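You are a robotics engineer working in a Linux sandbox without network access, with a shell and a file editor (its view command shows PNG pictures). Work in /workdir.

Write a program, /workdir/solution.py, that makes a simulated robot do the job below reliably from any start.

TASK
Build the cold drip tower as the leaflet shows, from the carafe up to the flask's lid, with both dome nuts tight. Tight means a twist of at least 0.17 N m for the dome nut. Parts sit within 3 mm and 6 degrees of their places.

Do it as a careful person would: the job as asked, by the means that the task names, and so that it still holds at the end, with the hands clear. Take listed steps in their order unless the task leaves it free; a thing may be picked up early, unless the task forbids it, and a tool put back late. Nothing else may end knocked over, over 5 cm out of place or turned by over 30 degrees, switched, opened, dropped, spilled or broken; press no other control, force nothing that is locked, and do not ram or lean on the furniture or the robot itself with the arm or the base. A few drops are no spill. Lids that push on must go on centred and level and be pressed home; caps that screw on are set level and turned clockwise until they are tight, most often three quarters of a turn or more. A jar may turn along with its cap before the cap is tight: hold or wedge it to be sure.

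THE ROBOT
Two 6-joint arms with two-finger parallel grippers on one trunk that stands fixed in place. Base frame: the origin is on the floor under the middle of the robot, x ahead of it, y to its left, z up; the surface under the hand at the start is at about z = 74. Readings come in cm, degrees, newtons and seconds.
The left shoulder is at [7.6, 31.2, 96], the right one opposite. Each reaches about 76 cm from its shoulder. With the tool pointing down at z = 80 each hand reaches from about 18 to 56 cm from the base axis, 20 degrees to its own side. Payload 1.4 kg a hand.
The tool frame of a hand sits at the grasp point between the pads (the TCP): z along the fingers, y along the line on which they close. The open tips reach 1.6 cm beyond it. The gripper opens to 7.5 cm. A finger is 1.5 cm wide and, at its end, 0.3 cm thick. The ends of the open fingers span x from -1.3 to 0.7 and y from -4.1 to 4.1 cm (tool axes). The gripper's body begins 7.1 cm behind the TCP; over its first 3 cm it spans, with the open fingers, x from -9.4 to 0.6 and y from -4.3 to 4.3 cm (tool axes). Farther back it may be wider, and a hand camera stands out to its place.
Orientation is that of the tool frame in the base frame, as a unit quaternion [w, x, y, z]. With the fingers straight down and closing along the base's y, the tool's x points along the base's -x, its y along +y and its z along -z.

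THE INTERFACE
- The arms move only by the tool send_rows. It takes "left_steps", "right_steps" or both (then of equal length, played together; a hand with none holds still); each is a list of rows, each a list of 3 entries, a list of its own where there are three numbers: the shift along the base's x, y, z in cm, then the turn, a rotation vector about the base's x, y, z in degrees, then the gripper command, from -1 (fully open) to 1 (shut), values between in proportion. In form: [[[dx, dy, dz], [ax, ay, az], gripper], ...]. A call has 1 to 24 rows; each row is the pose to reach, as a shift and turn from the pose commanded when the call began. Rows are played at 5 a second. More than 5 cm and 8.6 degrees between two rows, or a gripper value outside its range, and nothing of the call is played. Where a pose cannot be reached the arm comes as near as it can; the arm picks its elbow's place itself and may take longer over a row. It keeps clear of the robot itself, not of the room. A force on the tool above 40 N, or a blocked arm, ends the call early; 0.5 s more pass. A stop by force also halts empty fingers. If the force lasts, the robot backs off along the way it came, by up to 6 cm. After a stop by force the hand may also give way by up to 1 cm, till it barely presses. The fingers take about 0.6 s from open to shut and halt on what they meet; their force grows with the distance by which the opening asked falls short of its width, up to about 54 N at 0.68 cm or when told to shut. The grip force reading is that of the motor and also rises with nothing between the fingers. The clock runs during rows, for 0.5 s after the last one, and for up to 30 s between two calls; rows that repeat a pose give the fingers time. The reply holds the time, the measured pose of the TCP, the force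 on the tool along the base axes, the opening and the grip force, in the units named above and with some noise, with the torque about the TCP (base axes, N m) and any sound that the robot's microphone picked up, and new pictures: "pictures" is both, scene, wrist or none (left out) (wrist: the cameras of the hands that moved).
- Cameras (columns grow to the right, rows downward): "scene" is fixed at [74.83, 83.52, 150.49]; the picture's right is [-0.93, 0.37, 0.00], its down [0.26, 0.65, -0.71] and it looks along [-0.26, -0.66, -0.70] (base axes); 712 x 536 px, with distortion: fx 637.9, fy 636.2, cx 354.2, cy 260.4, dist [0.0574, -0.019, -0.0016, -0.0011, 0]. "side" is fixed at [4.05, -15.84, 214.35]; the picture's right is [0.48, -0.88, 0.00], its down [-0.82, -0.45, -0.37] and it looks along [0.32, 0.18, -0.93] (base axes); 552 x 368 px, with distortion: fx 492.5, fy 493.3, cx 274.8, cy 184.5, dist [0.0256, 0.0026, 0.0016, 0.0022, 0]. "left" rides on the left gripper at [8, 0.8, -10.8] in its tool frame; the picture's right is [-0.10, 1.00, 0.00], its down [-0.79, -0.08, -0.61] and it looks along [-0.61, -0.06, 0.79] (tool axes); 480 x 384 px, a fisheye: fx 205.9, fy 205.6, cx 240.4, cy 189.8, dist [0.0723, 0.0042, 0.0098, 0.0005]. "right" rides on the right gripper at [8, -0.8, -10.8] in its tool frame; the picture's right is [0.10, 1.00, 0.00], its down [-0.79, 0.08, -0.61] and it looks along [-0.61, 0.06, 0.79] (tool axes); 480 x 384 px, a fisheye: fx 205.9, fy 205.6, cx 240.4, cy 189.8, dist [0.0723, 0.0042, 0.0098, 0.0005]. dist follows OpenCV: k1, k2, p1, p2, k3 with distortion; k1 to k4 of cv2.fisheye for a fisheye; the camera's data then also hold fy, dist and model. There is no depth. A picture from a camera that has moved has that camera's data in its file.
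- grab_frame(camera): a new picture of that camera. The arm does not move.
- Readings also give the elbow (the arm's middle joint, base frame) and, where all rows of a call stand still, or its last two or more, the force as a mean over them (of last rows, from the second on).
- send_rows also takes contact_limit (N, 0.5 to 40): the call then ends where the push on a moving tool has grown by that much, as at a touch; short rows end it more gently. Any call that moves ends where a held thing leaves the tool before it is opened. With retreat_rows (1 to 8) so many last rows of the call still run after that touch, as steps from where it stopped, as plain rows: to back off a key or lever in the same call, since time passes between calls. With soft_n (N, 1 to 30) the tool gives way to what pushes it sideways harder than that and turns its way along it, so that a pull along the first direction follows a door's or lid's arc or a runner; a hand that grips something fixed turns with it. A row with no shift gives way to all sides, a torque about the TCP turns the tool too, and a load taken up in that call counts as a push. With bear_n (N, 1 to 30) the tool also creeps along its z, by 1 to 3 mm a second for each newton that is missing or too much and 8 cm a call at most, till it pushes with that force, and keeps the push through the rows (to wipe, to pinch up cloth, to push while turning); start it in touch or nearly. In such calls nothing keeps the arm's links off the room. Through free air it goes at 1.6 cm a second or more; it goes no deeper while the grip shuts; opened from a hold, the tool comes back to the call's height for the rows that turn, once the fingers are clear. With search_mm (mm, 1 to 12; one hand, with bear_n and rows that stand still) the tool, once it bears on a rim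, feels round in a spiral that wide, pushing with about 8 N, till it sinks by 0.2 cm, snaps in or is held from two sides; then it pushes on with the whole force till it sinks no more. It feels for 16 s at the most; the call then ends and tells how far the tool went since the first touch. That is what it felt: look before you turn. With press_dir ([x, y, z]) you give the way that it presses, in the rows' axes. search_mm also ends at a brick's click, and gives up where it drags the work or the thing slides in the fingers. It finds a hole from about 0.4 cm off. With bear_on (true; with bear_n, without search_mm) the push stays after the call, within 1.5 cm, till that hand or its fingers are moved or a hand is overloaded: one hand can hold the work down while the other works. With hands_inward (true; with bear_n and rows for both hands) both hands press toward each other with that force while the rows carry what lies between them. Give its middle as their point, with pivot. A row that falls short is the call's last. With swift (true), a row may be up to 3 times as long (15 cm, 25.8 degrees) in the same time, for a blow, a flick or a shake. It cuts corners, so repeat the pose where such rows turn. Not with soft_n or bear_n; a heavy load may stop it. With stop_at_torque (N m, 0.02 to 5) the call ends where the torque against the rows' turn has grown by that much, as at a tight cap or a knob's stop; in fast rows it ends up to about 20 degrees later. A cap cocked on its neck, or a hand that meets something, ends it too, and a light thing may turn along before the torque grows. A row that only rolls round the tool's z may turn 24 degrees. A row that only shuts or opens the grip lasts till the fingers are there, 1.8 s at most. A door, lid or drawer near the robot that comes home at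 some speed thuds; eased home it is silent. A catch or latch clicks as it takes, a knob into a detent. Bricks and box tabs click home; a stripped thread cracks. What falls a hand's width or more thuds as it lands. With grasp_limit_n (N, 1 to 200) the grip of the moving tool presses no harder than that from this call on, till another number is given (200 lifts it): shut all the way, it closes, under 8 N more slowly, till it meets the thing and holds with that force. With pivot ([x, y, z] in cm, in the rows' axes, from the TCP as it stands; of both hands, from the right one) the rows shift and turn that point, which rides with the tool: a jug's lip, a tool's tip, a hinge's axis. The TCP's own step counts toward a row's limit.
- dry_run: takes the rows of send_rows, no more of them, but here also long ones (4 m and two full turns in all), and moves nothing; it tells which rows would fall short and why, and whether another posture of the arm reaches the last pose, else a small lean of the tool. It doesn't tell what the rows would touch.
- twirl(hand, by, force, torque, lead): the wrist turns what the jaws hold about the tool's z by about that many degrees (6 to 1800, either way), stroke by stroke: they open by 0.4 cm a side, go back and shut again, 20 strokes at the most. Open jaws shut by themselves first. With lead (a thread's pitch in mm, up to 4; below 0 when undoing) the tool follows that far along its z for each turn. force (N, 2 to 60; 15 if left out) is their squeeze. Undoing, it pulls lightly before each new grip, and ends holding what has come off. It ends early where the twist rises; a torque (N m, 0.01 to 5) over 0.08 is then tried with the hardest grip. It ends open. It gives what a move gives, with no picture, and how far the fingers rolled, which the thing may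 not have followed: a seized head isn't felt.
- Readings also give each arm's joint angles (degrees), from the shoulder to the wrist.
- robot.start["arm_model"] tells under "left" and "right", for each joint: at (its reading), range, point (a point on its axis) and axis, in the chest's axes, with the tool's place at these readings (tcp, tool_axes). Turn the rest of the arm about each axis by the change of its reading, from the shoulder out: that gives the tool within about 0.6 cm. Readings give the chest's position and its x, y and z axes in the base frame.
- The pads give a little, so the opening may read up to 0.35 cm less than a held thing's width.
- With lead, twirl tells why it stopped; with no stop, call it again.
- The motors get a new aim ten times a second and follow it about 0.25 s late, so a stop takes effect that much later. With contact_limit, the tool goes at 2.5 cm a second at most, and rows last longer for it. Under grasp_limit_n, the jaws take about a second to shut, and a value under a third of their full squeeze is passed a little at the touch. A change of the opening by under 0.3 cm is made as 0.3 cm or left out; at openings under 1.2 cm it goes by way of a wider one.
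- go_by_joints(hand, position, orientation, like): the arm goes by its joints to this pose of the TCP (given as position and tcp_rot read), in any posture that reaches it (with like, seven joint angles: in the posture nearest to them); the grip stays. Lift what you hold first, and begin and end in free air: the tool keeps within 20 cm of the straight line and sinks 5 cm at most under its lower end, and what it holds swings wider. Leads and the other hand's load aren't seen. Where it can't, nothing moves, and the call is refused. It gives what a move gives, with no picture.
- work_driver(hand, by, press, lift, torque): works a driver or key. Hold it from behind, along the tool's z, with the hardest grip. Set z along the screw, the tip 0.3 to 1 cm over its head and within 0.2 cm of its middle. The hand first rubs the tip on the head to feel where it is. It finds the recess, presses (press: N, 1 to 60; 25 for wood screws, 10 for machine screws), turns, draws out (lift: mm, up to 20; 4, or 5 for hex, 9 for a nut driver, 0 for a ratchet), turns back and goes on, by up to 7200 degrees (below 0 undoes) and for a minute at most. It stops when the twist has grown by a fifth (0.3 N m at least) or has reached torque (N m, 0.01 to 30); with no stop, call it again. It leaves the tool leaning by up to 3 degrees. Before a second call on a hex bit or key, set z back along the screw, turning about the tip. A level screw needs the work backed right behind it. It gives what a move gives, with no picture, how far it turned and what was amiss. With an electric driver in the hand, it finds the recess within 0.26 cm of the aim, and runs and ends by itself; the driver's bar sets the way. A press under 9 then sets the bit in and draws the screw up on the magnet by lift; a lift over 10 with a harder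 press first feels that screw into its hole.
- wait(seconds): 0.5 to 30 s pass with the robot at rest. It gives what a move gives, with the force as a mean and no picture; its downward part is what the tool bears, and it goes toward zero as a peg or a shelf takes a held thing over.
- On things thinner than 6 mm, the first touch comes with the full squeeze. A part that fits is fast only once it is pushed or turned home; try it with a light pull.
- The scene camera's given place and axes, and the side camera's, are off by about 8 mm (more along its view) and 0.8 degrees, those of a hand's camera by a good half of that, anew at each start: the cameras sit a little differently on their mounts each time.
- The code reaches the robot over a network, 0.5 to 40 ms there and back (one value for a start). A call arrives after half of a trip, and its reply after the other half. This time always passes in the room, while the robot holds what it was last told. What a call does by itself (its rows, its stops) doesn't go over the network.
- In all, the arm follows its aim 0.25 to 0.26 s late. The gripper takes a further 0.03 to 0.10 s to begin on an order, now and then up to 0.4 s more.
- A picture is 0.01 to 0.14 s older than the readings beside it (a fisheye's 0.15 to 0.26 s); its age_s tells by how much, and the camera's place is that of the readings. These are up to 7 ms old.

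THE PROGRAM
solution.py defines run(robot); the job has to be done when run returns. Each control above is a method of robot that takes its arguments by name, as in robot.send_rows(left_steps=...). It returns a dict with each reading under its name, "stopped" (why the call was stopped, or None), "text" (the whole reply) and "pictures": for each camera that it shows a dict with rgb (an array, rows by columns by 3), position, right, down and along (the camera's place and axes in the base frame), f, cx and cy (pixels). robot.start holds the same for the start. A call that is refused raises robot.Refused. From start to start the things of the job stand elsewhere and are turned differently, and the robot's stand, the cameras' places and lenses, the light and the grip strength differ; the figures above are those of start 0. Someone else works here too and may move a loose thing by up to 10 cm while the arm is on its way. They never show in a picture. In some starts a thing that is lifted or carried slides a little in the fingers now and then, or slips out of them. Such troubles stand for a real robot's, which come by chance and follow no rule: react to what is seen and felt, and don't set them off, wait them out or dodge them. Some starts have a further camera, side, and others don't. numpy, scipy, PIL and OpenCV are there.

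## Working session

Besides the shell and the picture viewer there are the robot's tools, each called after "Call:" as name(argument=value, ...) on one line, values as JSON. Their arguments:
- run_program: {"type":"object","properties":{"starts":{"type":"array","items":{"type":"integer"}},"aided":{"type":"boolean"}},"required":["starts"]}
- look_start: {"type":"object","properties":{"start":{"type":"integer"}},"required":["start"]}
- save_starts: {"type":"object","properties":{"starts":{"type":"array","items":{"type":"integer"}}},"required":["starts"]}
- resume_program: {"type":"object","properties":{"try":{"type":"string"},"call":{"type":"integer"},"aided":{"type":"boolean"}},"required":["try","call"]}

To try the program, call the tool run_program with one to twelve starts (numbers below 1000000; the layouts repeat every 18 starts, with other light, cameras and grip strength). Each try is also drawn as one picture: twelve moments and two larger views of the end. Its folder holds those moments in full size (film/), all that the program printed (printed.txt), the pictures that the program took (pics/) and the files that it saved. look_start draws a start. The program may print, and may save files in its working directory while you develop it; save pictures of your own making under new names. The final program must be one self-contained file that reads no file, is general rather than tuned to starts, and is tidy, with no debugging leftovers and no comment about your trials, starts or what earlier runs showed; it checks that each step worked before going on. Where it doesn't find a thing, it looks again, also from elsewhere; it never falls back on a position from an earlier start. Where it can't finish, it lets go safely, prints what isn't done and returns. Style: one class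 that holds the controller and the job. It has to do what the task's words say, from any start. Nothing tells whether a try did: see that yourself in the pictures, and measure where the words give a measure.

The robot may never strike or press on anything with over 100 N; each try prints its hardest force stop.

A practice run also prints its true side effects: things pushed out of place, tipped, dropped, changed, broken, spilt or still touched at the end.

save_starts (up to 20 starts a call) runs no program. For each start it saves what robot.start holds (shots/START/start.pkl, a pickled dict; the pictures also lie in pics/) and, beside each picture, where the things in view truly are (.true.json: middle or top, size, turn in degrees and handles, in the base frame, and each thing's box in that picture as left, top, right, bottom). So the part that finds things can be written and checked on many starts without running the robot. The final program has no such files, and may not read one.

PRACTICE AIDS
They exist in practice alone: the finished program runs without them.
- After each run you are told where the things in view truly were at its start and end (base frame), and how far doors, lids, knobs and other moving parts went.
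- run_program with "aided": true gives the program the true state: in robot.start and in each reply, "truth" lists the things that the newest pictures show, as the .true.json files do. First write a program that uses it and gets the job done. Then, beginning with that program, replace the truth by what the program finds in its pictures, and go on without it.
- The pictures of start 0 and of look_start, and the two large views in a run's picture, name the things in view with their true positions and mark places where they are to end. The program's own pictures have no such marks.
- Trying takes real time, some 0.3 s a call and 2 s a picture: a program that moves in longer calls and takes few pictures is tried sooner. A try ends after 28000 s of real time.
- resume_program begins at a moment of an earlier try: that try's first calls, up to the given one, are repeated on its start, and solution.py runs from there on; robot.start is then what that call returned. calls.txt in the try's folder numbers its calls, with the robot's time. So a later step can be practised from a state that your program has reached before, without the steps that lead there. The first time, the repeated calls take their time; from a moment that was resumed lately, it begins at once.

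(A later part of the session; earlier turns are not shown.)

```bash
cd /workdir; sed -n 470,648p dev/job.py
```

```text
        if abs(thing.width - how.width) > (1.4 if thing.name == 'seal' else 0.8):
            self.set_fingers(side, how.opened)
            raise RuntimeError(f'the fingers missed the {thing.name}')
        self.hand_over(thing, side)
        self.loosen(thing, spread_of(0.2, 0.15, 2.5) if thing.shape.round else spread_of(0.3, 0.25, 5, 3))
        self.glide(side, [raised(self.tool(side), 4.5)], 1.5)
        if not self.look(side, thing).seen[0] or not self.holding(side):
            self.glide(side, [raised(self.tool(side), -4.3)], 1.5)
            self.let_go(side, thing)
            raise RuntimeError(f'the {thing.name} is not in the hand as it should be')
        thing.doubted = False
        if home[2, 3] < TABLE + 2 and lean_of(home) < 12:
            self.vacated.append((thing.name, home))

    def holding(self, side):
        """Whether the fingers still stand as they did on what they took."""
        thing = self.held(side)
        return abs(self.gap(side) - thing.width) < (1.0 if thing.name == 'seal' or thing.how.inside else 0.6)

    def fetch(self, step):
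        """Gets the part for a step into a hand that can finish the step, and gives it."""
        for _ in range(4):
            thing = self.held('left') or self.held('right')
            spare = [thing] if thing else [other for other in self.things if other.name == step.name and not among(other, self.tower)]
            scenes = [self.obstacles(None, other) for other in spare]
            sides = sides_for(step, scenes[0])
            if thing:
                options = [Record(thing=thing, how=thing.how, side=thing.holder, grasp=inverse(thing.grip), picking=3.0, dislike=0.0)]
                plans = [plan_transfer(options * (thing.holder in sides and thing.how is HANDLING[step.name]), step, scenes[0])]
            else:
                plans = [plan_transfer(grasps_on(other, [HANDLING[step.name]], sides, scene), step, scene)
                         for other, scene in zip(spare, scenes)]
            plan = max(plans, key=lambda plan: plan.score)
            for other, scene in zip(spare, scenes):
                if plan.worst < (0.2 if thing else 0.7):
                    spots = spots_for(other, [t for t in self.things if t is not other], self.trays, self.vacated)
                    relay = plan_relay(options if thing else grasps_on(other, makeshifts(step.name), SIDES, scene), spots, sides, step, scene)
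                    plan = relay if relay.worst > plan.worst + 0.15 else plan
            if plan.worst <= 0:
                break
            if not thing:
                self.pick(plan)
            if not plan.aside:
                return plan.thing
            self.stand(plan.thing, plan.aside)
        raise RuntimeError(f'no hand can take the {step.name} to its place')

    def stand(self, thing, step):
        """Stands a held part on a free spot."""
        side = thing.holder
        score, T = seat_pose(side, thing, thing.how, thing.grip, step, self.obstacles(None, thing))
        if score < 0:
            raise RuntimeError(f'the {thing.name} cannot be stood aside')
        self.make_way(side, [T, raised(T, 8)])
        self.travel(side, raised(T, 3.5))
        for height in (1.0, 0.4, -0.15):
            self.look(side, thing)
            self.approach(side, self.above(thing, step, height), stride=0.5)
        self.let_go(side, thing)
        self.loosen(thing, spread_of(0.2, 0.15, 3, 0 if thing.shape.round else 2))
        thing.doubted = not self.look(side, thing).seen[0]

    # ------------------------------------------------------------ putting in place

    def misfit(self, thing, place):
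        """The twist, about the thing's origin, that takes it to a place."""
        twist = twist_between(thing.T, place)
        twist[3:] = swing(thing.T[:3, 2], place[:3, 2])
        if not thing.shape.round:
            twist[5] = wrap(heading(place[:3, 0]) - heading(thing.T[:3, 0]), 180)
        return twist

    def height(self, thing, step):
        return thing.T[2, 3] - place_of(step)[2, 3]

    def above(self, thing, step, height):
        """The tool's pose that has a held thing so high over its place."""
        return twisted(thing.T, self.misfit(thing, raised(place_of(step), height))) @ inverse(thing.grip)

    def inspect(self, side, thing, support):
        """Looks at a thing and its support with both cameras."""
        if thing.holder and not self.holding(side):
            raise RuntimeError(f'the {thing.name} has left the fingers')
        seen = list(zip(*(self.look(camera, support, thing).seen for camera in (side, OTHER[side]))))
        for one, results in zip((support, thing), seen):
            if False in results and True not in results:
                one.doubted = True
                raise RuntimeError(f'the {one.name} is not to be seen where it should be')

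    def seat(self, side, thing, step):
        score, T = seat_pose(side, thing, thing.how, thing.grip, step, self.obstacles(None, thing))
        if score < 0:
            raise RuntimeError(f'the {thing.name} cannot be brought to its place')
        self.watch(side, [raised(T, step.entry), raised(T, step.entry + 3), T] + leaving(thing, thing.how, T),
                   place_of(step)[:3, 3] + step.entry * UP, thing.shape.radius if thing.shape.round else 7)
        self.travel(side, raised(T, step.entry + 2), stop_outside=True)
        self.loosen(thing, spread_of(0.15, 0.15, 2, 0 if thing.shape.round else 1.5))
        self.inspect(side, thing, step.support)
        for attempt in range(3):
            self.line_up(side, thing, step)
            lead = self.lag(side)
            if self.sink(side, thing, step, lead):
                if thing.how.press:
                    self.press(side, self.tool(side), thing.how.press, lead)
                return self.approach(side, self.tool(side), lead)
        raise RuntimeError(f'the {thing.name} does not go in')

    def line_up(self, side, thing, step):
        """Comes down on the mouth of the seat in short legs, each of which makes up for what the cameras show."""
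        if self.height(thing, step) < step.entry + 0.5:
            self.glide(side, [raised(self.tool(side), step.entry + 2 - self.height(thing, step))], 1.5)
        self.glide(side, [self.above(thing, step, step.entry + height) for height in (2.2, 1.5)], 2.2)
        self.inspect(side, thing, step.support)
        for height in (0.7, 0.5, 0.4, 0.35):
            self.approach(side, self.above(thing, step, step.entry + height))
            self.inspect(side, thing, step.support)
            miss = self.misfit(thing, place_of(step))
            if norm(miss[:2]) < 0.1 and norm(miss[3:]) < 1.5 and -miss[2] < step.entry + 0.9:
                break

    def sink(self, side, thing, step, lead):
        """Lets a thing down into its seat. False if it sticks on the way."""
        height, stalls = self.height(thing, step), 0
        while stalls < 3:
            if stalls:
                self.wiggle(side, self.above(thing, step, height), lead, 1.5 + 1.5 * stalls, 0.1 + 0.15 * stalls)
            else:
                goal = max(step.entry - 0.7 if height > step.entry - 0.3 else height - 4, step.short - 0.7, -0.3)
                self.approach(side, self.above(thing, step, goal), lead, 0.5)
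            self.loosen(thing, spread_of(0.08, 0.1, 1.5))
            self.inspect(side, thing, step.support)
            before, height = height, self.height(thing, step)
            if height < step.short + 0.15 or stalls and height < step.short + np.clip(0.4 * (step.entry - step.short), 0.25, 0.6):
                return True
            stalls = 0 if before - height > 0.3 else stalls + 1
        return False

    def press(self, side, T, force, lead):
        """Bears down at a true pose with this force, or with what the joints' range allows, and eases off again."""
        ramp = [twisted(leaning_on(side, self.aim(side, T), -newtons * UP), lead * [1, 1, 0, 1, 1, 1])
                for newtons in np.linspace(0, force, 2 + int(force / 2))]
        ramp = list(itertools.takewhile(lambda A: posture(side, A) and posture(side, A).margin > 1, ramp))
        self.play({side: steps_through([self.command[side]] + ramp + ramp[-1:] * 3 + ramp[::-2], 2.0, 4)})

    def press_home(self, side, seal, step):
        """Presses the seal home with the fingertips: first across its middle, then on the side that stays high."""
        force = 13.0
        for _ in range(8):
            before, slope = self.height(seal, step), (step.support.T[:3, 2] - seal.T[:3, 2]) * [1, 1, 0]
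            lean = np.degrees(norm(slope))
            if before < 0.2 and lean < 3.5:
                return
            offset, gap = (1.7 * unit(slope), 0.0) if lean > 4 or lean > 2 and before < 0.6 else (np.zeros(3), 3.0)
            point = apply(seal.T, seal.shape.height * UP + offset @ seal.T[:3, :3])
            comfort, T = pressing_pose(side, point, gap, force, self.obstacles(None, seal))
            if comfort < 0:
                break
            self.watch(side, [T, raised(T, 3), leaning_on(side, T, -force * UP)], point, seal.shape.radius)
            self.travel(side, raised(T, 1.5), gap)
            self.inspect(side, seal, step.support)
            self.settle(side, raised(T, 0.5), 0.12, 0.3)
            lead = self.lag(side)
            self.press(side, raised(T, -before / 2), force, lead)
            self.approach(side, raised(T, 2.0), lead)
            seal.T = twisted(seal.T, self.misfit(seal, place_of(step)) / 2)
            self.loosen(seal, spread_of(0.1, 0.1 + before / 2, 5))
            self.inspect(side, seal, step.support)
            force = min(force + (2 if before - self.height(seal, step) > 0.5 else 5), HARDEST_PRESS)
        raise RuntimeError('the seal does not go home')

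    def swing_round(self, side, nut, step, tilt, azimuth, push, **options):
        """Swings the hand round a nut to this azimuth, bearing down with this force, once the fingers have opened or shut."""
        place, begin = raised(place_of(step), self.height(nut, step)), azimuth_of(self.tool(side))
        goals = [turning_pose(place, a, tilt) for a in np.linspace(begin, azimuth, 2 + int(abs(azimuth - begin) / 19))[1:]]
        rows = [twisted(self.aim(side, raised(T, SAG)), give(side, T, -push * UP)) for T in goals]
        self.drive({side: [self.command[side]] + rows + rows[-1:]}, swift=True, **options)

    def screw(self, side, nut, step):
        """Turns a nut down stroke by stroke, until it takes more than the twist that is asked for."""
```

```bash
cd /workdir; cat dev/plan.py
```

```text
from geo import *
from arm import *
from shapes import *

# ---------------------------------------------------------------- clearances and routes

# The room that each solid of a hand (tips, shanks, roots, body, camera), the arm and a held thing need for close work.
ROOM_NEEDED = np.array([0.15, 0.15, 0.35, 0.35, 0.6, 0.6, 0.7, 0.7, 0.9, 0.9, 0.9, 1.2, 0.5])
MARGIN_NEEDED = 3.0
ROUTE_GAP, TIGHT_GAP = 2.5, 1.4
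ROBOT = [box((-40, 17.5), (-45, 45), (0, 87))] + [box((-6, 11), (y - 6, y + 6), (0, 104)) for y in (-30, 30)]


def tray_frame(tray):
    """A tray's pose with x pointing away from the robot."""
    return pose(yaw(wrap(heading(tray.T[:3, 1]), 90)), tray.T[:3, 3])


def room_round(tray):
    """The robot's stand and shoulders, and the leaflet and the wall that border on the right-hand tray."""
    leaflet = [(x - 0.085 * y, y, z) for x, z in ((22, 0), (32, 40), (50, 0), (50, 40)) for y in (-35, 23)]
    wall = itertools.product((-80, 80), (-60, -25), (-74, 120))
    return ROBOT + [hull(apply(tray_frame(tray), leaflet)), hull(apply(tray_frame(tray), list(wall)))]


def ridges_of(trays):
    """Balls along the trays' rims, and along the ribs of the right-hand one on which the shelves lie."""
    points = [np.zeros((0, 3))]
    for tray in trays:
        corners = np.array([[1, 1, 1], [-1, 1, 1], [-1, -1, 1], [1, -1, 1]]) * (tray.shape.outer.corners.max(0) - 0.3)
        points += [apply(tray.T, np.linspace(corners[k - 1], corners[k], 40)) for k in range(4)]
    for tray, x, y in itertools.product(trays[1:], RIB_PAIRS, (-RIB_SPAN, RIB_SPAN)):
        points.append(apply(tray_frame(tray), np.linspace([x - 2.7, y, RIB_TOP - 0.3], [x + 2.7, y, RIB_TOP - 0.3], 9)))
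    return np.pad(np.vstack(points), ((0, 0), (0, 1)), constant_values=0.3)


def balls_of(things, swell=0.0):
    return np.vstack([np.zeros((0, 4))] + [np.c_[apply(t.T, t.shape.balls[:, :3]), t.shape.balls[:, 3] + swell] for t in things])


def arm_balls(side, T, gap):
    """Balls that stand for an arm and its hand as the other arm's obstacle."""
    hand = hand_shape(side, round(gap))
    points = np.vstack([hand.corners, hand.balls[::5, :3]])
    balls = [np.c_[apply(T, points), np.full(len(points), 2.5)]]
    joints = posture(side, T)
    if joints is not None:
        centres, radii = link_balls(joints)
        balls.append(np.c_[centres, radii + 2.5])
    return np.vstack(balls)


def depth_in(planes, points):
    """About how far each point lies outside a convex solid, or outside each of a stack of them."""
    return (planes[..., :3] @ points.T + planes[..., 3:]).max(-2)


def clearances(side, T, gap, scene, load=None):
    """How far each solid of the hand, the arm and the load are from all obstacles, and the joints from their limits."""
    balls, room = scene.balls, scene.room
    joints = posture(side, T) and posture(side, twisted(T, -error_rates(side, T) @ scene.errors[side]))
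    gaps = np.full(len(ROOM_NEEDED), 9.0)
    if joints is None or joints.margin < 0:
        return -gaps, -90.0
    hand = hand_shape(side, round(gap, 1))
    local = apply(inverse(T), balls[:, :3])
    near = (np.abs(local - hand.middle) < np.array([13, 10, 13]) + balls[:, 3:]).all(1)
    if near.any():
        gaps[:-2] = (depth_in(hand.planes, local[near]) - balls[near, 3]).min(1)
    corners = apply(T, hand.corners)
    centres, radii = link_balls(joints)
    free = np.min([corners[:, 2] - TABLE - TRAY_FLOOR] + [depth_in(solid.planes, corners) for solid in room], 0)
    np.minimum.at(gaps, hand.owners, free)
    gaps[-2] = min([(depth_in(solid.planes, centres[2:]) - radii[2:]).min() for solid in room] + [9.0])
    if len(balls):
        gaps[-2] = min(gaps[-2], ((cdist(centres, balls[:, :3]) - balls[:, 3]).min(1) - radii).min())
    if load is not None:
        outer, corners = load.shape.outer, apply(T @ load.grip, load.shape.outer.corners)
        gaps[-1] = min([corners[:, 2].min() - TABLE - TRAY_FLOOR] + [depth_in(solid.planes, corners).min() for solid in room])
        if len(balls):
            gaps[-1] = min(gaps[-1], (depth_in(outer.planes, apply(inverse(load.grip), local)) - balls[:, 3]).min())
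    return gaps, joints.margin


def ease(side, stations, scene):
    """How comfortable the worst of these (pose, finger gap) pairs is: 1 will just do, 3 is plenty."""
    worst = 3.0
    for T, gap in stations:
        gaps, margin = clearances(side, T, gap, scene)
        worst = min(worst, (gaps / ROOM_NEEDED).min(), margin / MARGIN_NEEDED)
        if worst < 0:
            break
    return worst


def pose_distance(A, B):
    return norm(A[:3, 3] - B[:3, 3]) + 8 * norm(A[:3, :3] - B[:3, :3])


def way_out(T, room_at, needed):
    """The nearest pose in the open that a straight move up or back reaches from T, or T itself."""
    gap, margin = room_at(T)
    back, ways = -toward(azimuth_of(T)), []
    for direction in (UP, unit(2 * UP + back), unit(UP + back), unit(UP + 3 * back), back):
        for distance in np.arange(0, 20, 0.75):
            here, free = room_at(shifted(T, distance * direction))
            if here < min(gap - 0.15, 1.0) or free < min(margin - 0.5, MARGIN_NEEDED):
                break
            if here >= needed + 0.2:
                ways.append(distance * direction)
                break
    return shifted(T, min(ways, key=norm, default=0))


def find_route(start, goal, room_at, needed, random):
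    """Poses that lead from the start to the goal in straight legs; room_at gives a pose's clearance and joint margin."""
    ends = [(T, *room_at(T)) for T in (start, goal)]

    def fits(T):
        gap, margin = room_at(T)
        return (gap >= min([needed] + [g - 0.15 + 0.25 * max(norm(T[:3, 3] - E[:3, 3]) - 1, 0) for E, g, _ in ends])
                and margin >= min([MARGIN_NEEDED] + [m - 0.5 for _, _, m in ends if m > 0]))

    def free(A, B):
        steps = steps_between(A, B, 1.5, 5)[:-1]
        return all(fits(T) for T in steps[2::5] + steps)

    if free(start, goal):
        return [goal]
    trees = [[start]], [[goal]]
    whole = twist_between(start, goal)
    for attempt in range(900):
        T = twisted(start, whole * np.clip(random.uniform(-0.4, 1.4), 0, 1))
        spread = random.uniform(0.2, 1 + attempt / 150)
        step = random.standard_normal(5) * [7, 7, 6, 18, 12] * spread
        T = pose(yaw(step[3]) @ T[:3, :3] @ turn([0, step[4], 0]), T[:3, 3] + step[:3] + spread * np.array([-2, 0, 4]))
        if not fits(T):
            continue
        joined = []
        for tree in trees:
            nearest = sorted(tree, key=lambda branch: pose_distance(branch[-1], T))[:2]
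            joined.append(next((branch + [T] for branch in tree[:1] + nearest if free(branch[-1], T)), None))
            tree += [joined[-1]] if joined[-1] else []
        if all(joined):
            path, route = joined[0] + joined[1][-2::-1], []
            while len(path) > 1:
                path = path[next(k for k in range(len(path) - 1, 0, -1) if k == 1 or free(path[0], path[k])):]
                route.append(path[0])
            return route
    return None


def eased_steps(poses, strides):
    """Rows along a path that slow down at its ends and corners."""
    rows = []
    for A, B, stride in zip(poses, poses[1:], np.broadcast_to(strides, len(poses) - 1)):
        twist = twist_between(A, B)
        count = max(1, int(np.ceil(1.5 * max(norm(twist[:3]) / stride, norm(twist[3:]) / 8))))
        rows += [twisted(A, twist * t * t * (3 - 2 * t)) for t in np.arange(1, count + 1) / count]
    return rows


# ---------------------------------------------------------------- how each part is handled


def handling(width, heights, tilts, squeeze, entry, rise=1.0, slack=1.4, short=0.0, press=0.0, along=0.1):
    """The fingertips reach down to one of these heights on a part, where it is so wide, and lean by one of the tilts.

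    The part first touches its seat when it is entry above it. The fingers bring it to within short, press it, open by
    slack and rise. With a slack below zero they hold it from within."""
    return Record(width=width, heights=heights, tilts=tilts, squeeze=squeeze, entry=entry, rise=rise, short=short, press=press,
                  along=along, inside=slack < 0, released=min(OPEN, width + slack), opened=min(OPEN, width + (2.2 if slack > 0 else slack)))


HANDLING = dict(
    carafe=handling(5.84, (3.2,), (45, 40, 52, 33), 20, 0.55),
    collar=handling(5.0, (0.7,), (36, 42, 30, 24), 20, 0.9),
    shelf=handling(2.7, (-0.65, -0.45), (27, 30, 23), 200, 1.0, rise=3.0, slack=-1.9),
    beaker=handling(5.6, (3.6,), (45, 40, 52, 33), 20, 1.2),
    filter=handling(1.38, (3.2,), (26, 32, 20), 20, 5.5, rise=3.5, slack=0.6),
    dish=handling(5.8, (0.7,), (36, 42, 30, 24), 20, 0.65, short=0.25),
    spacer=handling(1.58, (6.0, 4.5), (45, 52, 38, 60), 15, 1.0),
    nut=handling(2.4, (0.35,), (36, 42, 30), 20, 1.0, short=0.65),
    valve=handling(4.96, (2.5,), (40, 46, 33), 25, 2.17),
    seal=handling(4.42, (1.35,), (38, 44, 32), 5, 1.46, short=1.1),
    flask=handling(5.78, (5.0, 3.6), (48, 55, 42), 35, 1.9, press=10),
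    lid=handling(1.56, (1.8,), (44, 49, 38), 35, 0.65, press=5))
SHELF_END = handling(5.78, (0.1, 0.4), (30, 38, 20, 46, 52, 10), 200, 1.0, along=-7.0)
ANY_TILT = (36, 27, 45, 18, 9, 0, -6, -12, 54, 63, 72)

# Fingers that spread in a shelf's hole hold it firmly only while they are so deep in it that their gap stays under this.
DEEP_GAP = 2.78

# The leaflet: each part, what it sits on, on which rod, and how high.
LEAFLET = (('carafe', 'base', 0, BASE_TOP - 0.55), ('collar', 'carafe', 0, 7.69), ('shelf', 'base', 0, SLEEVE_TOP),
           ('beaker', 'shelf', 0, 0.0), ('filter', 'beaker', 0, 1.68), ('dish', 'beaker', 0, 6.54),
           ('spacer', 'base', 1, SLEEVE_TOP + 1.2), ('spacer', 'base', -1, SLEEVE_TOP + 1.2), ('shelf', 'base', 0, SLEEVE_TOP + 11.7),
           ('nut', 'base', 1, SLEEVE_TOP + 12.9), ('nut', 'base', -1, SLEEVE_TOP + 12.9), ('valve', 'shelf', 0, -0.97),
           ('seal', 'valve', 0, 2.6), ('flask', 'seal', 0, 0.3), ('lid', 'flask', 0, 8.85))
HARDEST_PRESS, BASE_LIFT, ROD_OPENING = 28.0, 5.3, 5.5
FINGERTIP = np.array([0.65, 0, 1.62])
SPINS = [pose(yaw(angle)) for angle in np.arange(0, 360, 7.5)]


def next_step(tower):
    """The leaflet's step that follows on this much of the tower."""
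    name, on, rod, height = LEAFLET[len(tower) - 1]
    entry = ROD_TOP - height if on == 'base' and name != 'carafe' else HANDLING[name].entry
    return Record(name=name, support=[thing for thing in tower if thing.name == on][-1],
                  offset=np.array([rod * ROD_SPAN, 0, height]), entry=entry, short=HANDLING[name].short,
                  leans=((entry - 2.4, entry + 1.6), (0, 10 * (name == 'shelf'))))


def step_aside(name, T, lean=0):
    """The step that stands a part here for the time being; it may be let go leaning on its edge."""
    edge = SHAPES[name].outer.corners[:, 1].max() * np.sin(np.radians(abs(lean)))
    return Record(name=name, support=Record(T=T), offset=edge * UP, entry=1.5, short=0.0, leans=((0,), (lean,)))


def place_of(step):
    return pose(yaw(heading(step.support.T[:3, 0])), apply(step.support.T, step.offset))


def hovering(step, T, height):
    """The tool's pose that has a part so high over its place, from the pose T that has it there.

    Round the tops of the rods a shelf leans about its long axis, which leaves its holes in line and adds to the reach."""
    place = place_of(step)
    axis = place[:3, 0] * np.sign(place[:3, 0] @ T[:3, 1]) if step.name == 'shelf' else toward(azimuth_of(T) + 90)
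    return raised(about(place[:3, 3], -np.interp(height, *step.leans) * axis) @ T, height)


def makeshifts(name):
    """The ways to hold a part that serve for moving it to a handier place."""
    if name == 'shelf':
        return [SHELF_END, Record(**{**vars(HANDLING[name]), 'heights': (-0.5, 0.1), 'tilts': (27, 18, 34, 41, 48, 55)})]
    return [Record(**{**vars(HANDLING[name]), 'tilts': ANY_TILT})]


def fingertips_at(point, azimuth, tilt):
    axes = tool_axes(azimuth, tilt)
    return pose(axes, point - axes @ FINGERTIP)


def grasp_frame(how, height, tilt):
    """The tool's pose in a part's frame, coming from the part's -x."""
    return fingertips_at([0.032 * tilt - 0.85 if how.inside else how.along + 0.02 * max(tilt - 55, 0), 0, height], 0, tilt)


def standoff(thing, grasp):
    """The pose above a grasp from which the fingertips just clear the thing."""
    axis = thing.T[:3, 2] if thing.name == 'shelf' else UP
    top = (apply(thing.T, thing.shape.outer.corners) @ axis).max()
    return shifted(grasp, (top + 2.8 - grasp[:3, 3] @ axis) * axis)


def backed(T, distance):
    return shifted(T, -distance * toward(azimuth_of(T)))


def leaving(thing, how, T):
    """The poses by which a hand withdraws from a part that it has let go."""
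    up = raised(T, how.rise)
    return [up, backed(up, min(thing.shape.radius, 3) + 2.5)]


def pick_stations(thing, how, grasp):
    above = standoff(thing, grasp)
    return [(T, how.opened) for T in (grasp, (grasp + above) / 2, above, raised(grasp, 4.5))]


def seat_stations(thing, how, T, step):
    way_down = [hovering(step, T, height) for height in np.linspace(step.entry + 2, step.short, 2 + int(step.entry / 2))]
    way_off = way_down[-1:] + leaving(thing, how, way_down[-1])
    return [(A, how.released) for A in way_off[:1]] + [(A, how.width) for A in way_down] + [(A, how.released) for A in way_off[1:]]


def best_pose(side, candidates, stations_of, scene):
    """The most comfortable of these tool poses, with a liking for those that point away from the shoulder."""
    best = -9.0, None
    aside = [abs(wrap(azimuth_of(T) - heading(T[:3, 3] - SHOULDERS[side]))) / 90 + abs(T[2, 1]) for T in candidates]
    for k in np.argsort(aside):
        if aside[k] < 1.2 and 3 - aside[k] > best[0]:
            score = ease(side, stations_of(candidates[k]), scene)
            score -= aside[k] * np.clip(score - 1, 0.1, 1)
            best = max(best, (score, candidates[k]), key=lambda pair: pair[0])
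    return best


def seat_pose(side, thing, how, grip, step, scene):
    """The best pose of the tool that puts a thing, which it holds at this grip, in its place."""
    candidates = [place_of(step) @ spin @ inverse(grip) for spin in (SPINS if thing.shape.round else SPINS[::24])]
    return best_pose(side, candidates, lambda T: seat_stations(thing, how, T, step), scene)


def grasps_on(thing, hows, sides, scene):
    """The ways in which these hands can take a thing where it lies, the best first."""
    options = []
    for how, side in itertools.product(hows, sides):
        across = max(abs(heading(thing.T[:3, 3] - SHOULDERS[side])) - 40, 0) / 50
        for (rank, tilt), (level, height) in itertools.product(enumerate(how.tilts), enumerate(how.heights)):
            grasps = [thing.T @ spin @ grasp_frame(how, height, tilt) for spin in (SPINS[::24] if how is SHELF_END else SPINS)]
            for choice in [grasps] if thing.shape.round else [[T] for T in grasps]:
                picking, T = best_pose(side, choice, lambda T: pick_stations(thing, how, T), scene)
                if picking > 0:
                    options.append(Record(thing=thing, how=how, side=side, grasp=inverse(thing.T) @ T, picking=picking,
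                                          dislike=0.1 * rank + 0.4 * level + across + how.inside * max(tilt - 30, 0) / 25))
    return sorted(options, key=lambda option: option.dislike - min(option.picking, 2))


def plan_transfer(options, step, scene):
    """The one of these grasps that best suits both the thing where it lies and its place."""
    best = Record(score=-9.0, worst=-9.0)
    for option in options:
        if min(option.picking, 2) - option.dislike > best.score:
            seating, _ = seat_pose(option.side, option.thing, option.how, inverse(option.grasp), step, scene)
            worst = min(option.picking, seating)
            score = min(worst, 2) + 0.1 * max(option.picking, seating) - 0.3 - option.dislike * np.clip(worst, 0.2, 1)
            if score > best.score:
                best = Record(score=score, worst=worst, aside=None, **vars(option))
    return best


def on_table(corners, trays):
    """Whether these points lie over the table for certain: no nearer than the trays, and no farther out."""
    known = np.vstack([apply(tray.T, tray.shape.outer.corners) for tray in trays])
    return (corners[:, :2] > known[:, :2].min(0)).all() and corners[:, 1].max() < known[:, 1].max()


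def spots_for(thing, others, trays, vacated):
    """Free places where a part can stand for a while, the handiest first."""
    if thing.name in ('valve', 'flask'):
        return [home for name, home in vacated if name == thing.name]
    if thing.name == 'shelf':
        spots = [tray_frame(trays[1]) @ pose(yaw(90 + angle), [x, 0, RIB_TOP]) for x in RIB_PAIRS for angle in (0, 12, -12, 24, -24)]
    else:
        spots = [home for name, home in vacated if name not in ('valve', 'flask', 'shelf')]
        for cell in table_cells((26, -24), (64, 44), 3):
            corners = thing.shape.outer.corners + cell
            if on_table(corners - [2, 0, 0], trays) and min(beyond(tray, corners).min() for tray in trays) > 1:
                spots.append(pose(None, cell))
    points = balls_of(others)[:, :3]
    gaps = [beyond(body(thing.name, T), points).min() for T in spots]
    costs = [norm((T[:2, 3] - [42, 0]) * [1, 0.3]) - 2 * min(gap, 6) - 5 * (T[2, 3] > TABLE + 0.2) for T, gap in zip(spots, gaps)]
    return [spots[k] for k in np.argsort(costs, kind='stable') if gaps[k] > 1.5]


def steps_aside(name, spots):
    return [step_aside(name, spot, lean) for lean in ((0, 12, 24) if name == 'shelf' else (0,)) for spot in spots[:150]]


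def plan_relay(options, spots, sides, step, scene):
    """The grasp and the spot by which a part gets to where it can be taken for its step."""
    best, tries = Record(worst=0.0, aside=None), 0
    for aside in steps_aside(step.name, spots):
        first = plan_transfer(options[:12], aside, scene)
        if first.worst > best.worst + 0.1:
            onward = grasps_on(body(step.name, aside.support.T), [HANDLING[step.name]], sides, scene)
            worst, tries = min(first.worst, plan_transfer(onward, step, scene).worst), tries + 1
            best = max(best, Record(**{**vars(first), 'worst': worst, 'aside': aside}), key=lambda plan: plan.worst)
        if best.worst > 1 or tries == 12:
            break
    return best


def turning_pose(place, azimuth, tilt):
    return pose(yaw(azimuth), place[:3, 3]) @ grasp_frame(HANDLING['nut'], HANDLING['nut'].heights[0], tilt)


def widest_stroke(side, place, scene):
    """The tilt at which the hand can swing farthest round a nut, and the azimuths at which that swing begins and ends."""
    bearing, strokes = heading(place[:3, 3] - SHOULDERS[side]), [Record(tilt=36, first=0, last=0, span=0)]
    for tilt, bias in itertools.product((36, 44, 52, 28), (0, 30, -30)):
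        def free(azimuth):
            return ease(side, [(raised(turning_pose(place, azimuth, tilt), h), HANDLING['nut'].opened) for h in (0.3, 0.9)], scene) > 1.3

        ends = [list(itertools.takewhile(free, bearing + np.arange(bias, sign * 71, sign * 5))) for sign in (1, -1)]
        strokes += [Record(tilt=tilt, first=ends[0][-1], last=ends[1][-1], span=ends[0][-1] - ends[1][-1])] if ends[0] else []
    return max(strokes, key=lambda stroke: stroke.span)


def pressing_pose(side, point, gap, force, scene):
    """The best pose of the tool in which its fingertips can bear down on a point with this force, and its comfort."""
    def comfort(T):
        free = ease(side, [(T, gap), (raised(T, 2.5), gap)], scene)
        joints = free > 0 and posture(side, leaning_on(side, T, -force * UP))
        return min(free, joints.margin / (2 * MARGIN_NEEDED), 1.5) if joints else -9.0

    bearing = heading(point - SHOULDERS[side])
    T = max((fingertips_at(point, bearing + swerve, tilt) for tilt in range(24, 56, 5) for swerve in (0, 15, -15)), key=comfort)
    return comfort(T), T


def sides_for(step, scene):
    """The hands that can finish a step once they have the part."""
    if step.name != 'nut':
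        return SIDES
    spans = {side: widest_stroke(side, place_of(step), scene).span for side in SIDES}
    return [side for side in SIDES if spans[side] >= 0.75 * max(spans.values())]


# ---------------------------------------------------------------- where the tower is built


def site_comfort(site, parts, scene_of, to_beat=-9.0):
    """How comfortable the worst step of the leaflet is with the base at this site."""
    tower, worst = [body('base', site)], 1.5
    while len(tower) <= len(LEAFLET) and worst > to_beat:
        step = next_step(tower)
        thing = next(part for part in parts if part.name == step.name)
        parts = [part for part in parts if part is not thing]
        scene, place, how = scene_of(balls_of(tower + parts)), place_of(step), HANDLING[thing.name]
        side, best = nearer_side(thing.T[:3, 3]), -9.0
        if thing.name == 'nut':
            span, side = max((widest_stroke(side, place, scene).span, side) for side in SIDES)
            worst = min(worst, span / 100)
        if thing.name == 'seal':
            worst = min(worst, pressing_pose(side, place[:3, 3] + thing.shape.height * UP, 3.0, HARDEST_PRESS, scene)[0])
        for (rank, tilt), spin in itertools.product(enumerate(how.tilts), SPINS[:1] if thing.shape.round else SPINS[:24:3]):
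            if best < min(worst, 1.5 - 0.15 * rank):
                grip = inverse(spin @ grasp_frame(how, how.heights[0], tilt))
                best = max(best, min(seat_pose(side, thing, how, grip, step, scene)[0], 1.5 - 0.15 * rank))
        if beyond(tower[0], apply(thing.T, thing.shape.outer.corners)).min() < 8:
            best = min(best, plan_transfer(grasps_on(thing, [how], SIDES, scene), step, scene).worst + 0.2)
        worst = min(worst, best)
        tower.append(body(thing.name, place))
    return worst


def sites_for(base, parts, trays):
    """Places for the base that keep clear of the other things all the way there, the handiest first."""
    loose = balls_of(parts)[:, :3]
    points, sites = np.vstack([loose, balls_of(trays)[:, :3]]), []
    for cell, angle in itertools.product(table_cells((35, -6), (50, 15), 1.5), range(-90, 90, 10)):
        rotation = wrap(angle - heading(base.T[:3, 0]), 180)
        site = pose(yaw(rotation) @ base.T[:3, :3], cell)
        gap = on_table(apply(site, base.shape.outer.corners), trays) and beyond(body('base', site), points).min()
        if gap > 1.5:
            along = abs(site[0, 0])
            sites.append((np.hypot(cell[0] - 41 + 3 * along, (cell[1] - 2) / 1.5) + abs(rotation) / 20 - min(gap, 5), site))
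    for _, site in sorted(sites, key=lambda pair: pair[0]):
        if all(beyond(body('base', T), loose).min() > 1.0 for T in steps_between(base.T, site, 3, 10)):
            yield site


def rod_pose(side, site, hold):
    """The tool's pose on a rod of the base at this site."""
    foot = apply(site, [hold.rod * ROD_SPAN, 0, 0])
    return pose(yaw(heading(foot - SHOULDERS[side]) + hold.swerve), foot) @ pose(tool_axes(0, hold.tilt), [0.4, 0, hold.height])


def plan_slide(base, site, scene):
    """How both hands can hold the rods to slide the base to this site, or None."""
    sites = [base.T, twisted(base.T, twist_between(base.T, site) / 2), site]

    def comfort(side, hold, other=None):
        worst = 3.0
        for k, T in enumerate(sites):
            tool, balls = rod_pose(side, T, hold), [scene.balls, balls_of([body('base', T)])]
            balls += [arm_balls(OTHER[side], rod_pose(OTHER[side], T, other), ROD_OPENING)] if other else []
            stations = [(tool, ROD_OPENING)] + [(backed(tool, 4), ROD_OPENING)] * (k != 1)
            worst = min(worst, ease(side, stations, Record(**{**vars(scene), 'balls': np.vstack(balls)})))
            joints = worst > 0 and posture(side, leaning_on(side, raised(tool, 1), BASE_LIFT * UP))
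            if not joints:
                return -9.0
            worst = min(worst, joints.margin / MARGIN_NEEDED)
        return worst - hold.height / 25 - abs(hold.swerve) / 100

    best = 0.0, None
    for rod in (1, -1):
        options = {}
        for side, sign in OUTWARD.items():
            holds = [Record(rod=rod * sign, height=height, tilt=tilt, swerve=swerve)
                     for height, tilt, swerve in itertools.product((11, 17, 22), (56, 64, 72, 80), (0, 20, -20, 40, -40))]
            options[side] = sorted(((comfort(side, hold), hold) for hold in holds), key=lambda pair: -pair[0])[:12]
        for (a, left), (b, right) in itertools.product(*options.values()):
            if min(a, b) > best[0]:
                score = min(comfort('left', left, right), comfort('right', right, left))
                best = max(best, (score, dict(left=left, right=right)), key=lambda pair: pair[0])
    return best[1]


def choose_site(base, parts, trays, scene_of):
    """A better site for the base and the holds that take it there, or None if it is best left where it stands."""
    comfort, choice = site_comfort(base.T, parts, scene_of), None
    for site in itertools.islice(sites_for(base, parts, trays), 50 * (comfort < 0.85)):
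        better = site_comfort(site, parts, scene_of, comfort + 0.1)
        holds = better > comfort + 0.1 and plan_slide(base, site, scene_of(balls_of(parts)))
        if holds:
            comfort, choice = better, (site, holds)
        if comfort > 0.95:
            break
    return choice
```

```bash
cd /workdir; cat dev/geo.py dev/arm.py dev/shapes.py
```

```text
import itertools
from functools import lru_cache
from types import SimpleNamespace as Record

import cv2
import numpy as np
from scipy.spatial import ConvexHull
from scipy.spatial.distance import cdist
from scipy.spatial.transform import Rotation

# ---------------------------------------------------------------- poses (cm, degrees)

UP = np.array([0.0, 0.0, 1.0])


def unit(v):
    v = np.asarray(v, float)
    return v / (np.sqrt((v * v).sum(-1, keepdims=True)) + 1e-12)


def norm(v):
    return float(np.linalg.norm(v))


def wrap(angle, period=360.0):
    return (angle + period / 2) % period - period / 2


def turn(rotvec):
    return cv2.Rodrigues(np.radians(np.asarray(rotvec, float)))[0]


def turn_of(matrix):
    return np.degrees(Rotation.from_matrix(matrix).as_rotvec())


def yaw(angle):
    return turn([0, 0, angle])


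def heading(v):
    return float(np.degrees(np.arctan2(v[1], v[0])))


def toward(angle):
    return np.array([np.cos(np.radians(angle)), np.sin(np.radians(angle)), 0.0])


def pose(rotation=None, position=(0, 0, 0)):
    T = np.eye(4)
    if rotation is not None:
        T[:3, :3] = rotation
    T[:3, 3] = position
    return T


def inverse(T):
    return np.linalg.inv(T)


def apply(T, points):
    return np.asarray(points, float) @ T[:3, :3].T + T[:3, 3]


def shifted(T, shift):
    return pose(T[:3, :3], T[:3, 3] + shift)


def raised(T, height):
    return shifted(T, height * UP)


def twisted(T, twist):
    """T shifted by twist[:3] and turned about its own origin by twist[3:]."""
    return pose(turn(twist[3:]) @ T[:3, :3], T[:3, 3] + twist[:3])


def twist_between(A, B):
    return np.concatenate([B[:3, 3] - A[:3, 3], turn_of(B[:3, :3] @ A[:3, :3].T)])


def lever(offset):
    """The matrix that carries a twist over to a point at this offset."""
    M = np.eye(6)
    M[:3, 3:] = np.radians(np.cross(np.eye(3), offset)).T
    return M


def about(point, rotvec):
    """The motion that turns round a point."""
    R = turn(rotvec)
    return pose(R, np.asarray(point) - R @ point)


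def swing(a, b):
    """The shortest rotation vector that takes direction a to direction b."""
    axis = np.cross(a, b)
    return unit(axis) * np.degrees(np.arctan2(norm(axis), np.dot(a, b)))


def lean_of(T):
    return norm(swing(T[:3, 2], UP))


def tool_axes(azimuth, tilt, roll=0.0):
    """Fingers that point down, leaned forward by tilt along the azimuth."""
    return yaw(azimuth) @ turn([0, -tilt, 0]) @ np.diag([-1.0, 1.0, -1.0]) @ yaw(roll)


def azimuth_of(T):
    return wrap(heading(T[:3, 1]) - 90)


def steps_between(A, B, stride, swivel):
    """Even steps from A, which is left out, to B."""
    twist = twist_between(A, B)
    count = max(1, int(np.ceil(max(norm(twist[:3]) / stride, norm(twist[3:]) / swivel))))
    return [twisted(A, twist * k / count) for k in range(1, count + 1)]


def steps_through(poses, stride, swivel):
    return [T for A, B in zip(poses, poses[1:]) for T in steps_between(A, B, stride, swivel)]
from geo import *

# ---------------------------------------------------------------- the arms

SIDES = ('left', 'right')
OTHER = {'left': 'right', 'right': 'left'}
OUTWARD = {'left': 1, 'right': -1}
SHOULDERS = {'left': np.array([6.0, 30.0, 96.0]), 'right': np.array([6.0, -30.0, 96.0])}
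SHOULDER_OFFSET, UPPER_ARM, FOREARM, ELBOW_BEND, WRIST_LINK = 2.0, 26.4, 25.23, 13.76, 7.41
WRIST_TO_TCP = np.array([4.4, 0.0, 16.65])
JOINT_STIFFNESS = np.array([1.4, 1.4, 1.4, 0.17, 0.17, 0.17])  # N m per degree
JOINT_LIMITS = np.array([[-140, 140], [-88, 118], [ELBOW_BEND + 8, 175], [-88, 88], [-88, 88], [-118, 118]])


def nearer_side(point):
    return min(SIDES, key=lambda side: norm(point - SHOULDERS[side]))


def posture(side, T):
    """The joint angles, axes and places that put the tool at T, or None out of reach.

    The margin is in degrees to the nearest joint limit; a centimetre of spare reach counts as three."""
    wrist = T[:3, 3] - T[:3, :3] @ WRIST_TO_TCP
    offset = wrist - SHOULDERS[side]
    sweep = heading(offset)
    ahead, across = toward(sweep), toward(sweep + 90)
    z = T[:3, 2]
    pitch = np.arctan2(z @ ahead, z[2]) % (2 * np.pi)
    link = np.sin(pitch) * ahead + np.cos(pitch) * UP
    hinge = np.cos(pitch) * ahead - np.sin(pitch) * UP
    span = offset - SHOULDER_OFFSET * ahead - WRIST_LINK * link
    cosine = (span @ span - UPPER_ARM ** 2 - FOREARM ** 2) / (2 * UPPER_ARM * FOREARM)
    if abs(cosine) > 1:
        return None
    bend = np.arccos(cosine)
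    lift = np.arctan2(span @ ahead, span[2]) - np.arctan2(FOREARM * np.sin(bend), UPPER_ARM + FOREARM * cosine)
    shoulder = SHOULDERS[side] + SHOULDER_OFFSET * ahead
    elbow = shoulder + UPPER_ARM * (np.sin(lift) * ahead + np.cos(lift) * UP)
    lift, bend, pitch = np.degrees([lift, bend + np.radians(ELBOW_BEND), pitch])
    angles = np.array([sweep, lift, bend, pitch - lift - bend, np.degrees(np.arcsin(z @ across)),
                       heading([hinge @ T[:3, 0], -hinge @ T[:3, 1]])])
    return Record(angles=angles, axes=np.array([UP, across, across, across, -hinge, z]),
                  places=np.array([SHOULDERS[side], shoulder, elbow, shoulder + span, wrist, wrist]),
                  margin=min((angles - JOINT_LIMITS[:, 0]).min(), (JOINT_LIMITS[:, 1] - angles).min(),
                             3 * (UPPER_ARM + FOREARM - norm(span))))


def joint_rates(side, T):
    """The tool's twist per degree of each joint."""
    joints = posture(side, T)
    if joints is None:
        return joint_rates(side, shifted(T, 0.02 * (SHOULDERS[side] - T[:3, 3])))
    return np.hstack([np.radians(np.cross(joints.axes, T[:3, 3] - joints.places)), joints.axes]).T


@lru_cache(maxsize=None)
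def usual_rates(side):
    return joint_rates(side, pose(tool_axes(0, 30), SHOULDERS[side] * [0, 0.6, 0] + [42, 0, 88]))


def error_rates(side, T):
    """How an arm's errors twist the true tool away from a reading T: six joint offsets, a constant and a wandering twist."""
    rates = joint_rates(side, T)
    rates[:3] -= usual_rates(side)[:3]
    return np.hstack([rates, np.eye(6), np.eye(6)])


def give(side, T, force, torque=(0, 0, 0)):
    """The twist by which the command has to lead the soft arm for the tool to exert this force and torque."""
    rates = joint_rates(side, T)
    return rates @ (rates.T @ np.r_[np.degrees(force) / 100, torque] / JOINT_STIFFNESS)


def leaning_on(side, T, force):
    """The command at which the soft arm, held up at T, exerts this force."""
    bend = joint_rates(side, T)[:3].T @ np.degrees(force) / 100 / JOINT_STIFFNESS
    for _ in range(4):
        T = twisted(T, joint_rates(side, T) @ bend / 4)
    return T


def link_balls(joints):
    """Centres and radii of balls that cover the arm from its upper link to the wrist."""
    _, shoulder, elbow, knuckle, wrist, _ = joints.places
    centres = [(shoulder + elbow) / 2, elbow, *np.linspace(elbow, knuckle, 5)[1:], wrist,
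               wrist + 2.5 * joints.axes[4], wrist - 2.5 * joints.axes[4]]
    return np.array(centres), np.array([5.0, 6.0, 4.5, 4.0, 4.0, 4.5, 4.2, 4.0, 4.0])
from geo import *

# ---------------------------------------------------------------- shapes

# Each material's chroma (log red/green, log blue/green, against the table's), its spread, and its range of log brightness.
COLOURS = dict(
    walnut=(0.17, -0.05, 0.07, 0.09, 3.2, 4.6), brass=(0.14, -0.58, 0.16, 0.21, 3.2, 5.2), steel=(-0.05, 0.1, 0.07, 0.1, 3.5, 5.5),
    white=(-0.12, 0.19, 0.052, 0.07, 3.8, 5.6), red=(0.6, 0.0, 0.17, 0.11, 3.2, 4.8), beech=(0.06, -0.09, 0.05, 0.07, 4.0, 5.2),
    blue=(-0.28, 0.47, 0.14, 0.21, 3.1, 4.5), maroon=(0.4, 0.05, 0.22, 0.11, 3.1, 4.5), brown=(0.1, -0.06, 0.12, 0.14, 2.9, 4.3),
    glass=(-0.12, 0.1, 0.2, 0.2, 3.6, 5.4), tray=(-0.25, 0.2, 0.06, 0.07, 3.7, 4.9), black=(0, 0, 0.2, 0.25, 0, 3.8))
TABLE = 74.0
TRAY_FLOOR, TRAY_RIM, RIB_TOP = 0.4, 0.85, 1.55
RIB_PAIRS, RIB_SPAN = (1.6, 10.2), 4.8
OPEN = 7.5
ROD_SPAN, ROD_TOP, SLEEVE_TOP, BASE_TOP = 7.8, 27.6, 13.5, 2.15
RODS = ((-ROD_SPAN, 0), (ROD_SPAN, 0))


def cone(r0, z0, r1, z1, colour, at=(0, 0), kind='cone', spacing=1.0):
    return Record(kind=kind, r0=r0, z0=z0, r1=r1, z1=z1, at=np.array(at, float), colour=colour, spacing=spacing, flat=False,
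                  opaque=kind != 'bore' and colour != 'glass', middle=np.array([*at, (z0 + z1) / 2]))


def bore(r, z, colour, at=(0, 0)):
    return cone(r, z, r, z, colour, at, kind='bore')


def band(r, z0, z1, colour):
    return cone(r, z0, r, z1, colour, kind='band')


def lathe(colour, *profile):
    """Stacked cones from (radius, height) points."""
    solids = [cone(*a, *b, colour) for a, b in zip(profile, profile[1:]) if b[1] > a[1]]
    for solid, above in zip(solids, solids[1:] + [None]):
        solid.flat = colour != 'glass' and solid.r1 > 1.5 and (above is None or above.r0 < solid.r1)
    return solids


def hull(corners, colour=None, lines=(), opaque=True, spacing=1.0):
    corners = np.array(list(corners), float)
    planes = ConvexHull(corners).equations
    planes = planes[np.unique(planes.round(4), axis=0, return_index=True)[1]]
    return Record(kind='hull', corners=corners, planes=planes, colour=colour, lines=lines, opaque=opaque, spacing=spacing,
                  middle=corners.mean(0))


def box(xs, ys, zs, opaque=True):
    return hull(itertools.product(xs, ys, zs), opaque=opaque)


def slab(hx, hy, corner, z0, z1, colour, opaque=True, spacing=1.5, shadowed=False):
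    """A plate with rounded corners; the lower edges of a shadowed one are of no use in a picture."""
    arcs = np.radians(np.arange(4)[:, None] * 90 + (np.linspace(0, 90, 4) if corner else np.zeros(1)))
    signs = np.array([[1, 1], [-1, 1], [-1, -1], [1, -1]])[:, None]
    outline = (signs * [hx - corner, hy - corner] + corner * np.stack([np.cos(arcs), np.sin(arcs)], -1)).reshape(-1, 2)
    low, high = (np.c_[outline, np.full(len(outline), z)] for z in (z0, z1))
    lines = [(high[i - 1], high[i], True) for i in range(len(outline))] + [(a, b, False) for a, b in zip(low, high)]
    lines += [(low[i - 1], low[i], False) for i in range(len(outline)) if not shadowed]
    return hull(np.vstack([low, high]), colour, lines, opaque, spacing)


def solid_balls(solid):
    """Balls (x, y, z, radius) that stand for a solid when clearances are measured."""
    if solid.kind == 'hull':
        low, high = solid.corners.min(0), solid.corners.max(0)
        axes = [np.linspace(a, b, 2 + int((b - a) / (1.2 * solid.spacing))) for a, b in zip(low, high)]
        points = np.array(list(itertools.product(*axes)))
        depth = (points @ solid.planes[:, :3].T + solid.planes[:, 3]).max(1)
        points = np.vstack([solid.corners, points[np.abs(depth) < 0.5]])
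        return np.c_[points, np.full(len(points), 0.05)]
    balls = []
    for t in np.linspace(0, 1, 2 + int((solid.z1 - solid.z0) / 0.9)):
        r, z = solid.r0 + t * (solid.r1 - solid.r0), solid.z0 + t * (solid.z1 - solid.z0)
        if r < 0.85:
            balls.append([*solid.at, z, r])
        else:
            balls += [[*(solid.at + r * toward(a)[:2]), z, 0.05] for a in np.linspace(0, 360, int(6 * r) + 2)[1:]]
    return np.array(balls)


def shape(solids):
    for solid in solids:
        solid.skin = solid_balls(solid)[:, :3] if solid.kind == 'hull' else np.array([
            [*(solid.at + r * toward(a)[:2]), z] for r, z in ((solid.r0, solid.z0), (solid.r1, solid.z1)) for a in range(0, 360, 20)])
    balls = np.vstack([solid_balls(solid) for solid in solids])
    low, high = (balls[:, :3] - balls[:, 3:] * [1, 1, 0]).min(0), (balls[:, :3] + balls[:, 3:] * [1, 1, 0]).max(0)
    is_round = all(s.kind != 'hull' for s in solids)
    outer = slab(high[0], high[1], high[0] - 0.01 if is_round else 0, low[2], high[2], None)
    return Record(solids=solids, balls=balls, middle=(low + high) / 2, size=norm(high - low) / 2, radius=high[0],
                  height=high[2], round=is_round, outer=outer)


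SHAPES = dict(
    base=shape([slab(11, 6.5, 0, 0.3, BASE_TOP, 'walnut', spacing=2, shadowed=True), bore(3.0, BASE_TOP, 'walnut')] + [
        solid for at in RODS for solid in (cone(0.77, BASE_TOP, 0.77, SLEEVE_TOP, 'brass', at, spacing=2),
                                           cone(0.38, SLEEVE_TOP, 0.38, ROD_TOP - 0.25, 'steel', at, spacing=2),
                                           cone(0.38, ROD_TOP - 0.25, 0.2, ROD_TOP, 'steel', at, spacing=2))]),
    shelf=shape([slab(9.5, 2.89, 1.17, 0, 1.2, 'walnut'), bore(2.1, 1.2, 'walnut')] + [bore(0.5, 1.2, 'walnut', at) for at in RODS]),
    tray=shape([slab(13.5, 15.1, 1.3, 0, TRAY_RIM, 'tray', opaque=False, spacing=3, shadowed=True)]),
    carafe=shape(lathe('glass', (2.92, 0), (2.92, 5.7), (2.11, 7.55)) + [band(2.13, 7.55, 8.56, 'brown')]),
    beaker=shape(lathe('glass', (1.9, 0), (1.9, 1.2), (2.8, 1.2), (2.8, 6.18)) + [band(2.82, 6.18, 7.19, 'maroon')]),
    flask=shape(lathe('glass', (1.13, 0), (1.13, 1.85), (2.89, 2.75), (2.89, 8.51)) + [band(2.91, 8.51, 9.5, 'blue')]),
    collar=shape(lathe('steel', (1.55, 0), (1.55, 0.87), (2.5, 0.87), (2.5, 2.18)) + [bore(2.19, 2.18, 'steel')]),
    dish=shape(lathe('white', (2.3, 0), (2.3, 0.65), (2.9, 0.65), (2.9, 1.7)) + [bore(2.13, 1.7, 'white')]),
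    filter=shape(lathe('white', (2.37, 0), (2.37, 0.57), (0.3, 0.57), (0.3, 3.2), (0.69, 3.2), (0.69, 4.52), (0.54, 4.68))),
    seal=shape(lathe('red', (1.76, 0), (1.76, 1.46), (2.21, 1.46), (2.21, 2.25)) + [bore(1.21, 2.25, 'red')]),
    lid=shape(lathe('beech', (2.45, 0), (2.45, 0.65), (2.94, 0.65), (2.94, 1.34), (2.83, 1.5), (0.78, 1.5), (0.78, 2.88), (0.58, 3.08))),
    valve=shape(lathe('brass', (0.1, 0), (0.72, 1.45), (1.97, 1.45), (1.97, 2.17), (2.48, 2.17), (2.48, 4)) + [bore(1.84, 4, 'brass')]),
    nut=shape(lathe('brass', (1.2, 0), (1.2, 1.15), (1.04, 1.72), (0.85, 2.02), (0.33, 2.37))),
    spacer=shape(lathe('brass', (0.79, 0), (0.79, 10.5))))


@lru_cache(maxsize=None)
def hand_shape(side, gap):
    """The gripper and its camera in the tool's frame."""
    tip = [(x, y, 1.62) for x in (0.65, -0.4) for y in (0, 0.3)]
    neck = [(0.65, 0, -1.13), (0.65, 0.78, -1.13), (-2.95, 0, -1.13), (-2.95, 0.6, -1.13)]
    root = list(itertools.product((0.75, -6.2), (0, 2.65), (-4.7, -5.6)))
    horn = list(itertools.product((0.75, -9.4), (0, 2.65), (-4.7, -5.6))) + [(0.75, 0, -7.2), (-9.4, 0, -7.2)]
    solids = [hull((np.array(corners) + [0, gap / 2, 0]) * [1, sign, 1])
              for corners in (tip + neck, neck + root, horn) for sign in (-1, 1)]
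    y = 0.8 if side == 'left' else -0.8
    solids += [box((-9.4, 0.8), (-3.2, 3.2), (-7.2, -5.3)), box((-9.4, 0.8), (-4.9, 4.9), (-8.8, -6.9)),
               box((-7.5, -1.3), (-3.1, 3.1), (-16, -8.8)), box((-1.3, 8), (-1.3, 1.3), (-11.5, -10.3), opaque=False),
               box((6.5, 9.5), (y - 1.2, y + 1.2), (-12.3, -9.3), opaque=False)]
    hand = shape(solids)
    most = max(len(solid.planes) for solid in solids)
    hand.planes = np.array([np.resize(solid.planes, (most, 4)) for solid in solids])
    hand.corners = np.vstack([solid.corners for solid in solids])
    hand.owners = np.concatenate([np.full(len(solid.corners), i) for i, solid in enumerate(solids)])
    return hand


def finger_outline(gap):
    """Points on the fingers' outline as their own camera sees it, with tangents, outward directions and colours."""
    lines = (((0.63, 0.29, 1.52), (0.64, 0.75, -1.13), 12, 1), ((0.64, 0.75, -1.13), (0.65, 1.62, -3.2), 14, 1),
             ((-1.01, -0.01, 1.03), (-4.75, 0.2, -3.24), 20, -1))
    rows = []
    for sign, (a, b, count, outward) in itertools.product((-1, 1), lines):
        a, b = ((np.array(p) + [0, gap / 2, 0]) * [1, sign, 1] for p in (a, b))
        rows += [(a + (k + 0.5) / count * (b - a), unit(b - a), [0, sign * outward, 0], COLOURS['black'], 1) for k in range(count)]
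    return [np.array(column, float) for column in zip(*rows)]


def body(name, T):
    return Record(name=name, T=np.array(T), shape=SHAPES[name], holder=None, grip=None, slot=None, doubted=False)


def middle_of(thing):
    return apply(thing.T, thing.shape.middle)


def among(thing, things):
    return any(thing is other for other in things)


def upright_rests(name):
    """The poses in which a thing stands as it is laid out, relative to a point of the table."""
    height = dict(base=0.0, tray=0.0, shelf=1.3).get(name, TRAY_FLOOR)
    return [pose(yaw(angle), height * UP) for angle in ([0] if SHAPES[name].round else np.arange(0, 180, 7.5))]


def overlap(a, b):
    reach = sum(thing.shape.outer.corners[:, 1].max() for thing in (a, b))
    return 'tray' not in (a.name, b.name) and norm((middle_of(a) - middle_of(b))[:2]) < 0.8 * reach


def within(thing, vessel):
    """Whether this is the filter down in the beaker, where its faint edges are lost among those of the glass."""
    x, y, z = apply(inverse(vessel.T), thing.T[:3, 3])
    return (thing.name, vessel.name) == ('filter', 'beaker') and np.hypot(x, y) < 1 and z < vessel.shape.height - 0.3


def beyond(thing, points):
    """How far points lie outside a thing's ground plan."""
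    return (np.abs(apply(inverse(thing.T), points)[..., :2]) - thing.shape.outer.corners[:, :2].max(0)).max(-1)


def table_cells(low, high, step):
    xs, ys = (np.arange(a, b, step) for a, b in zip(low, high))
    return np.array(list(itertools.product(xs, ys, [TABLE])))
```

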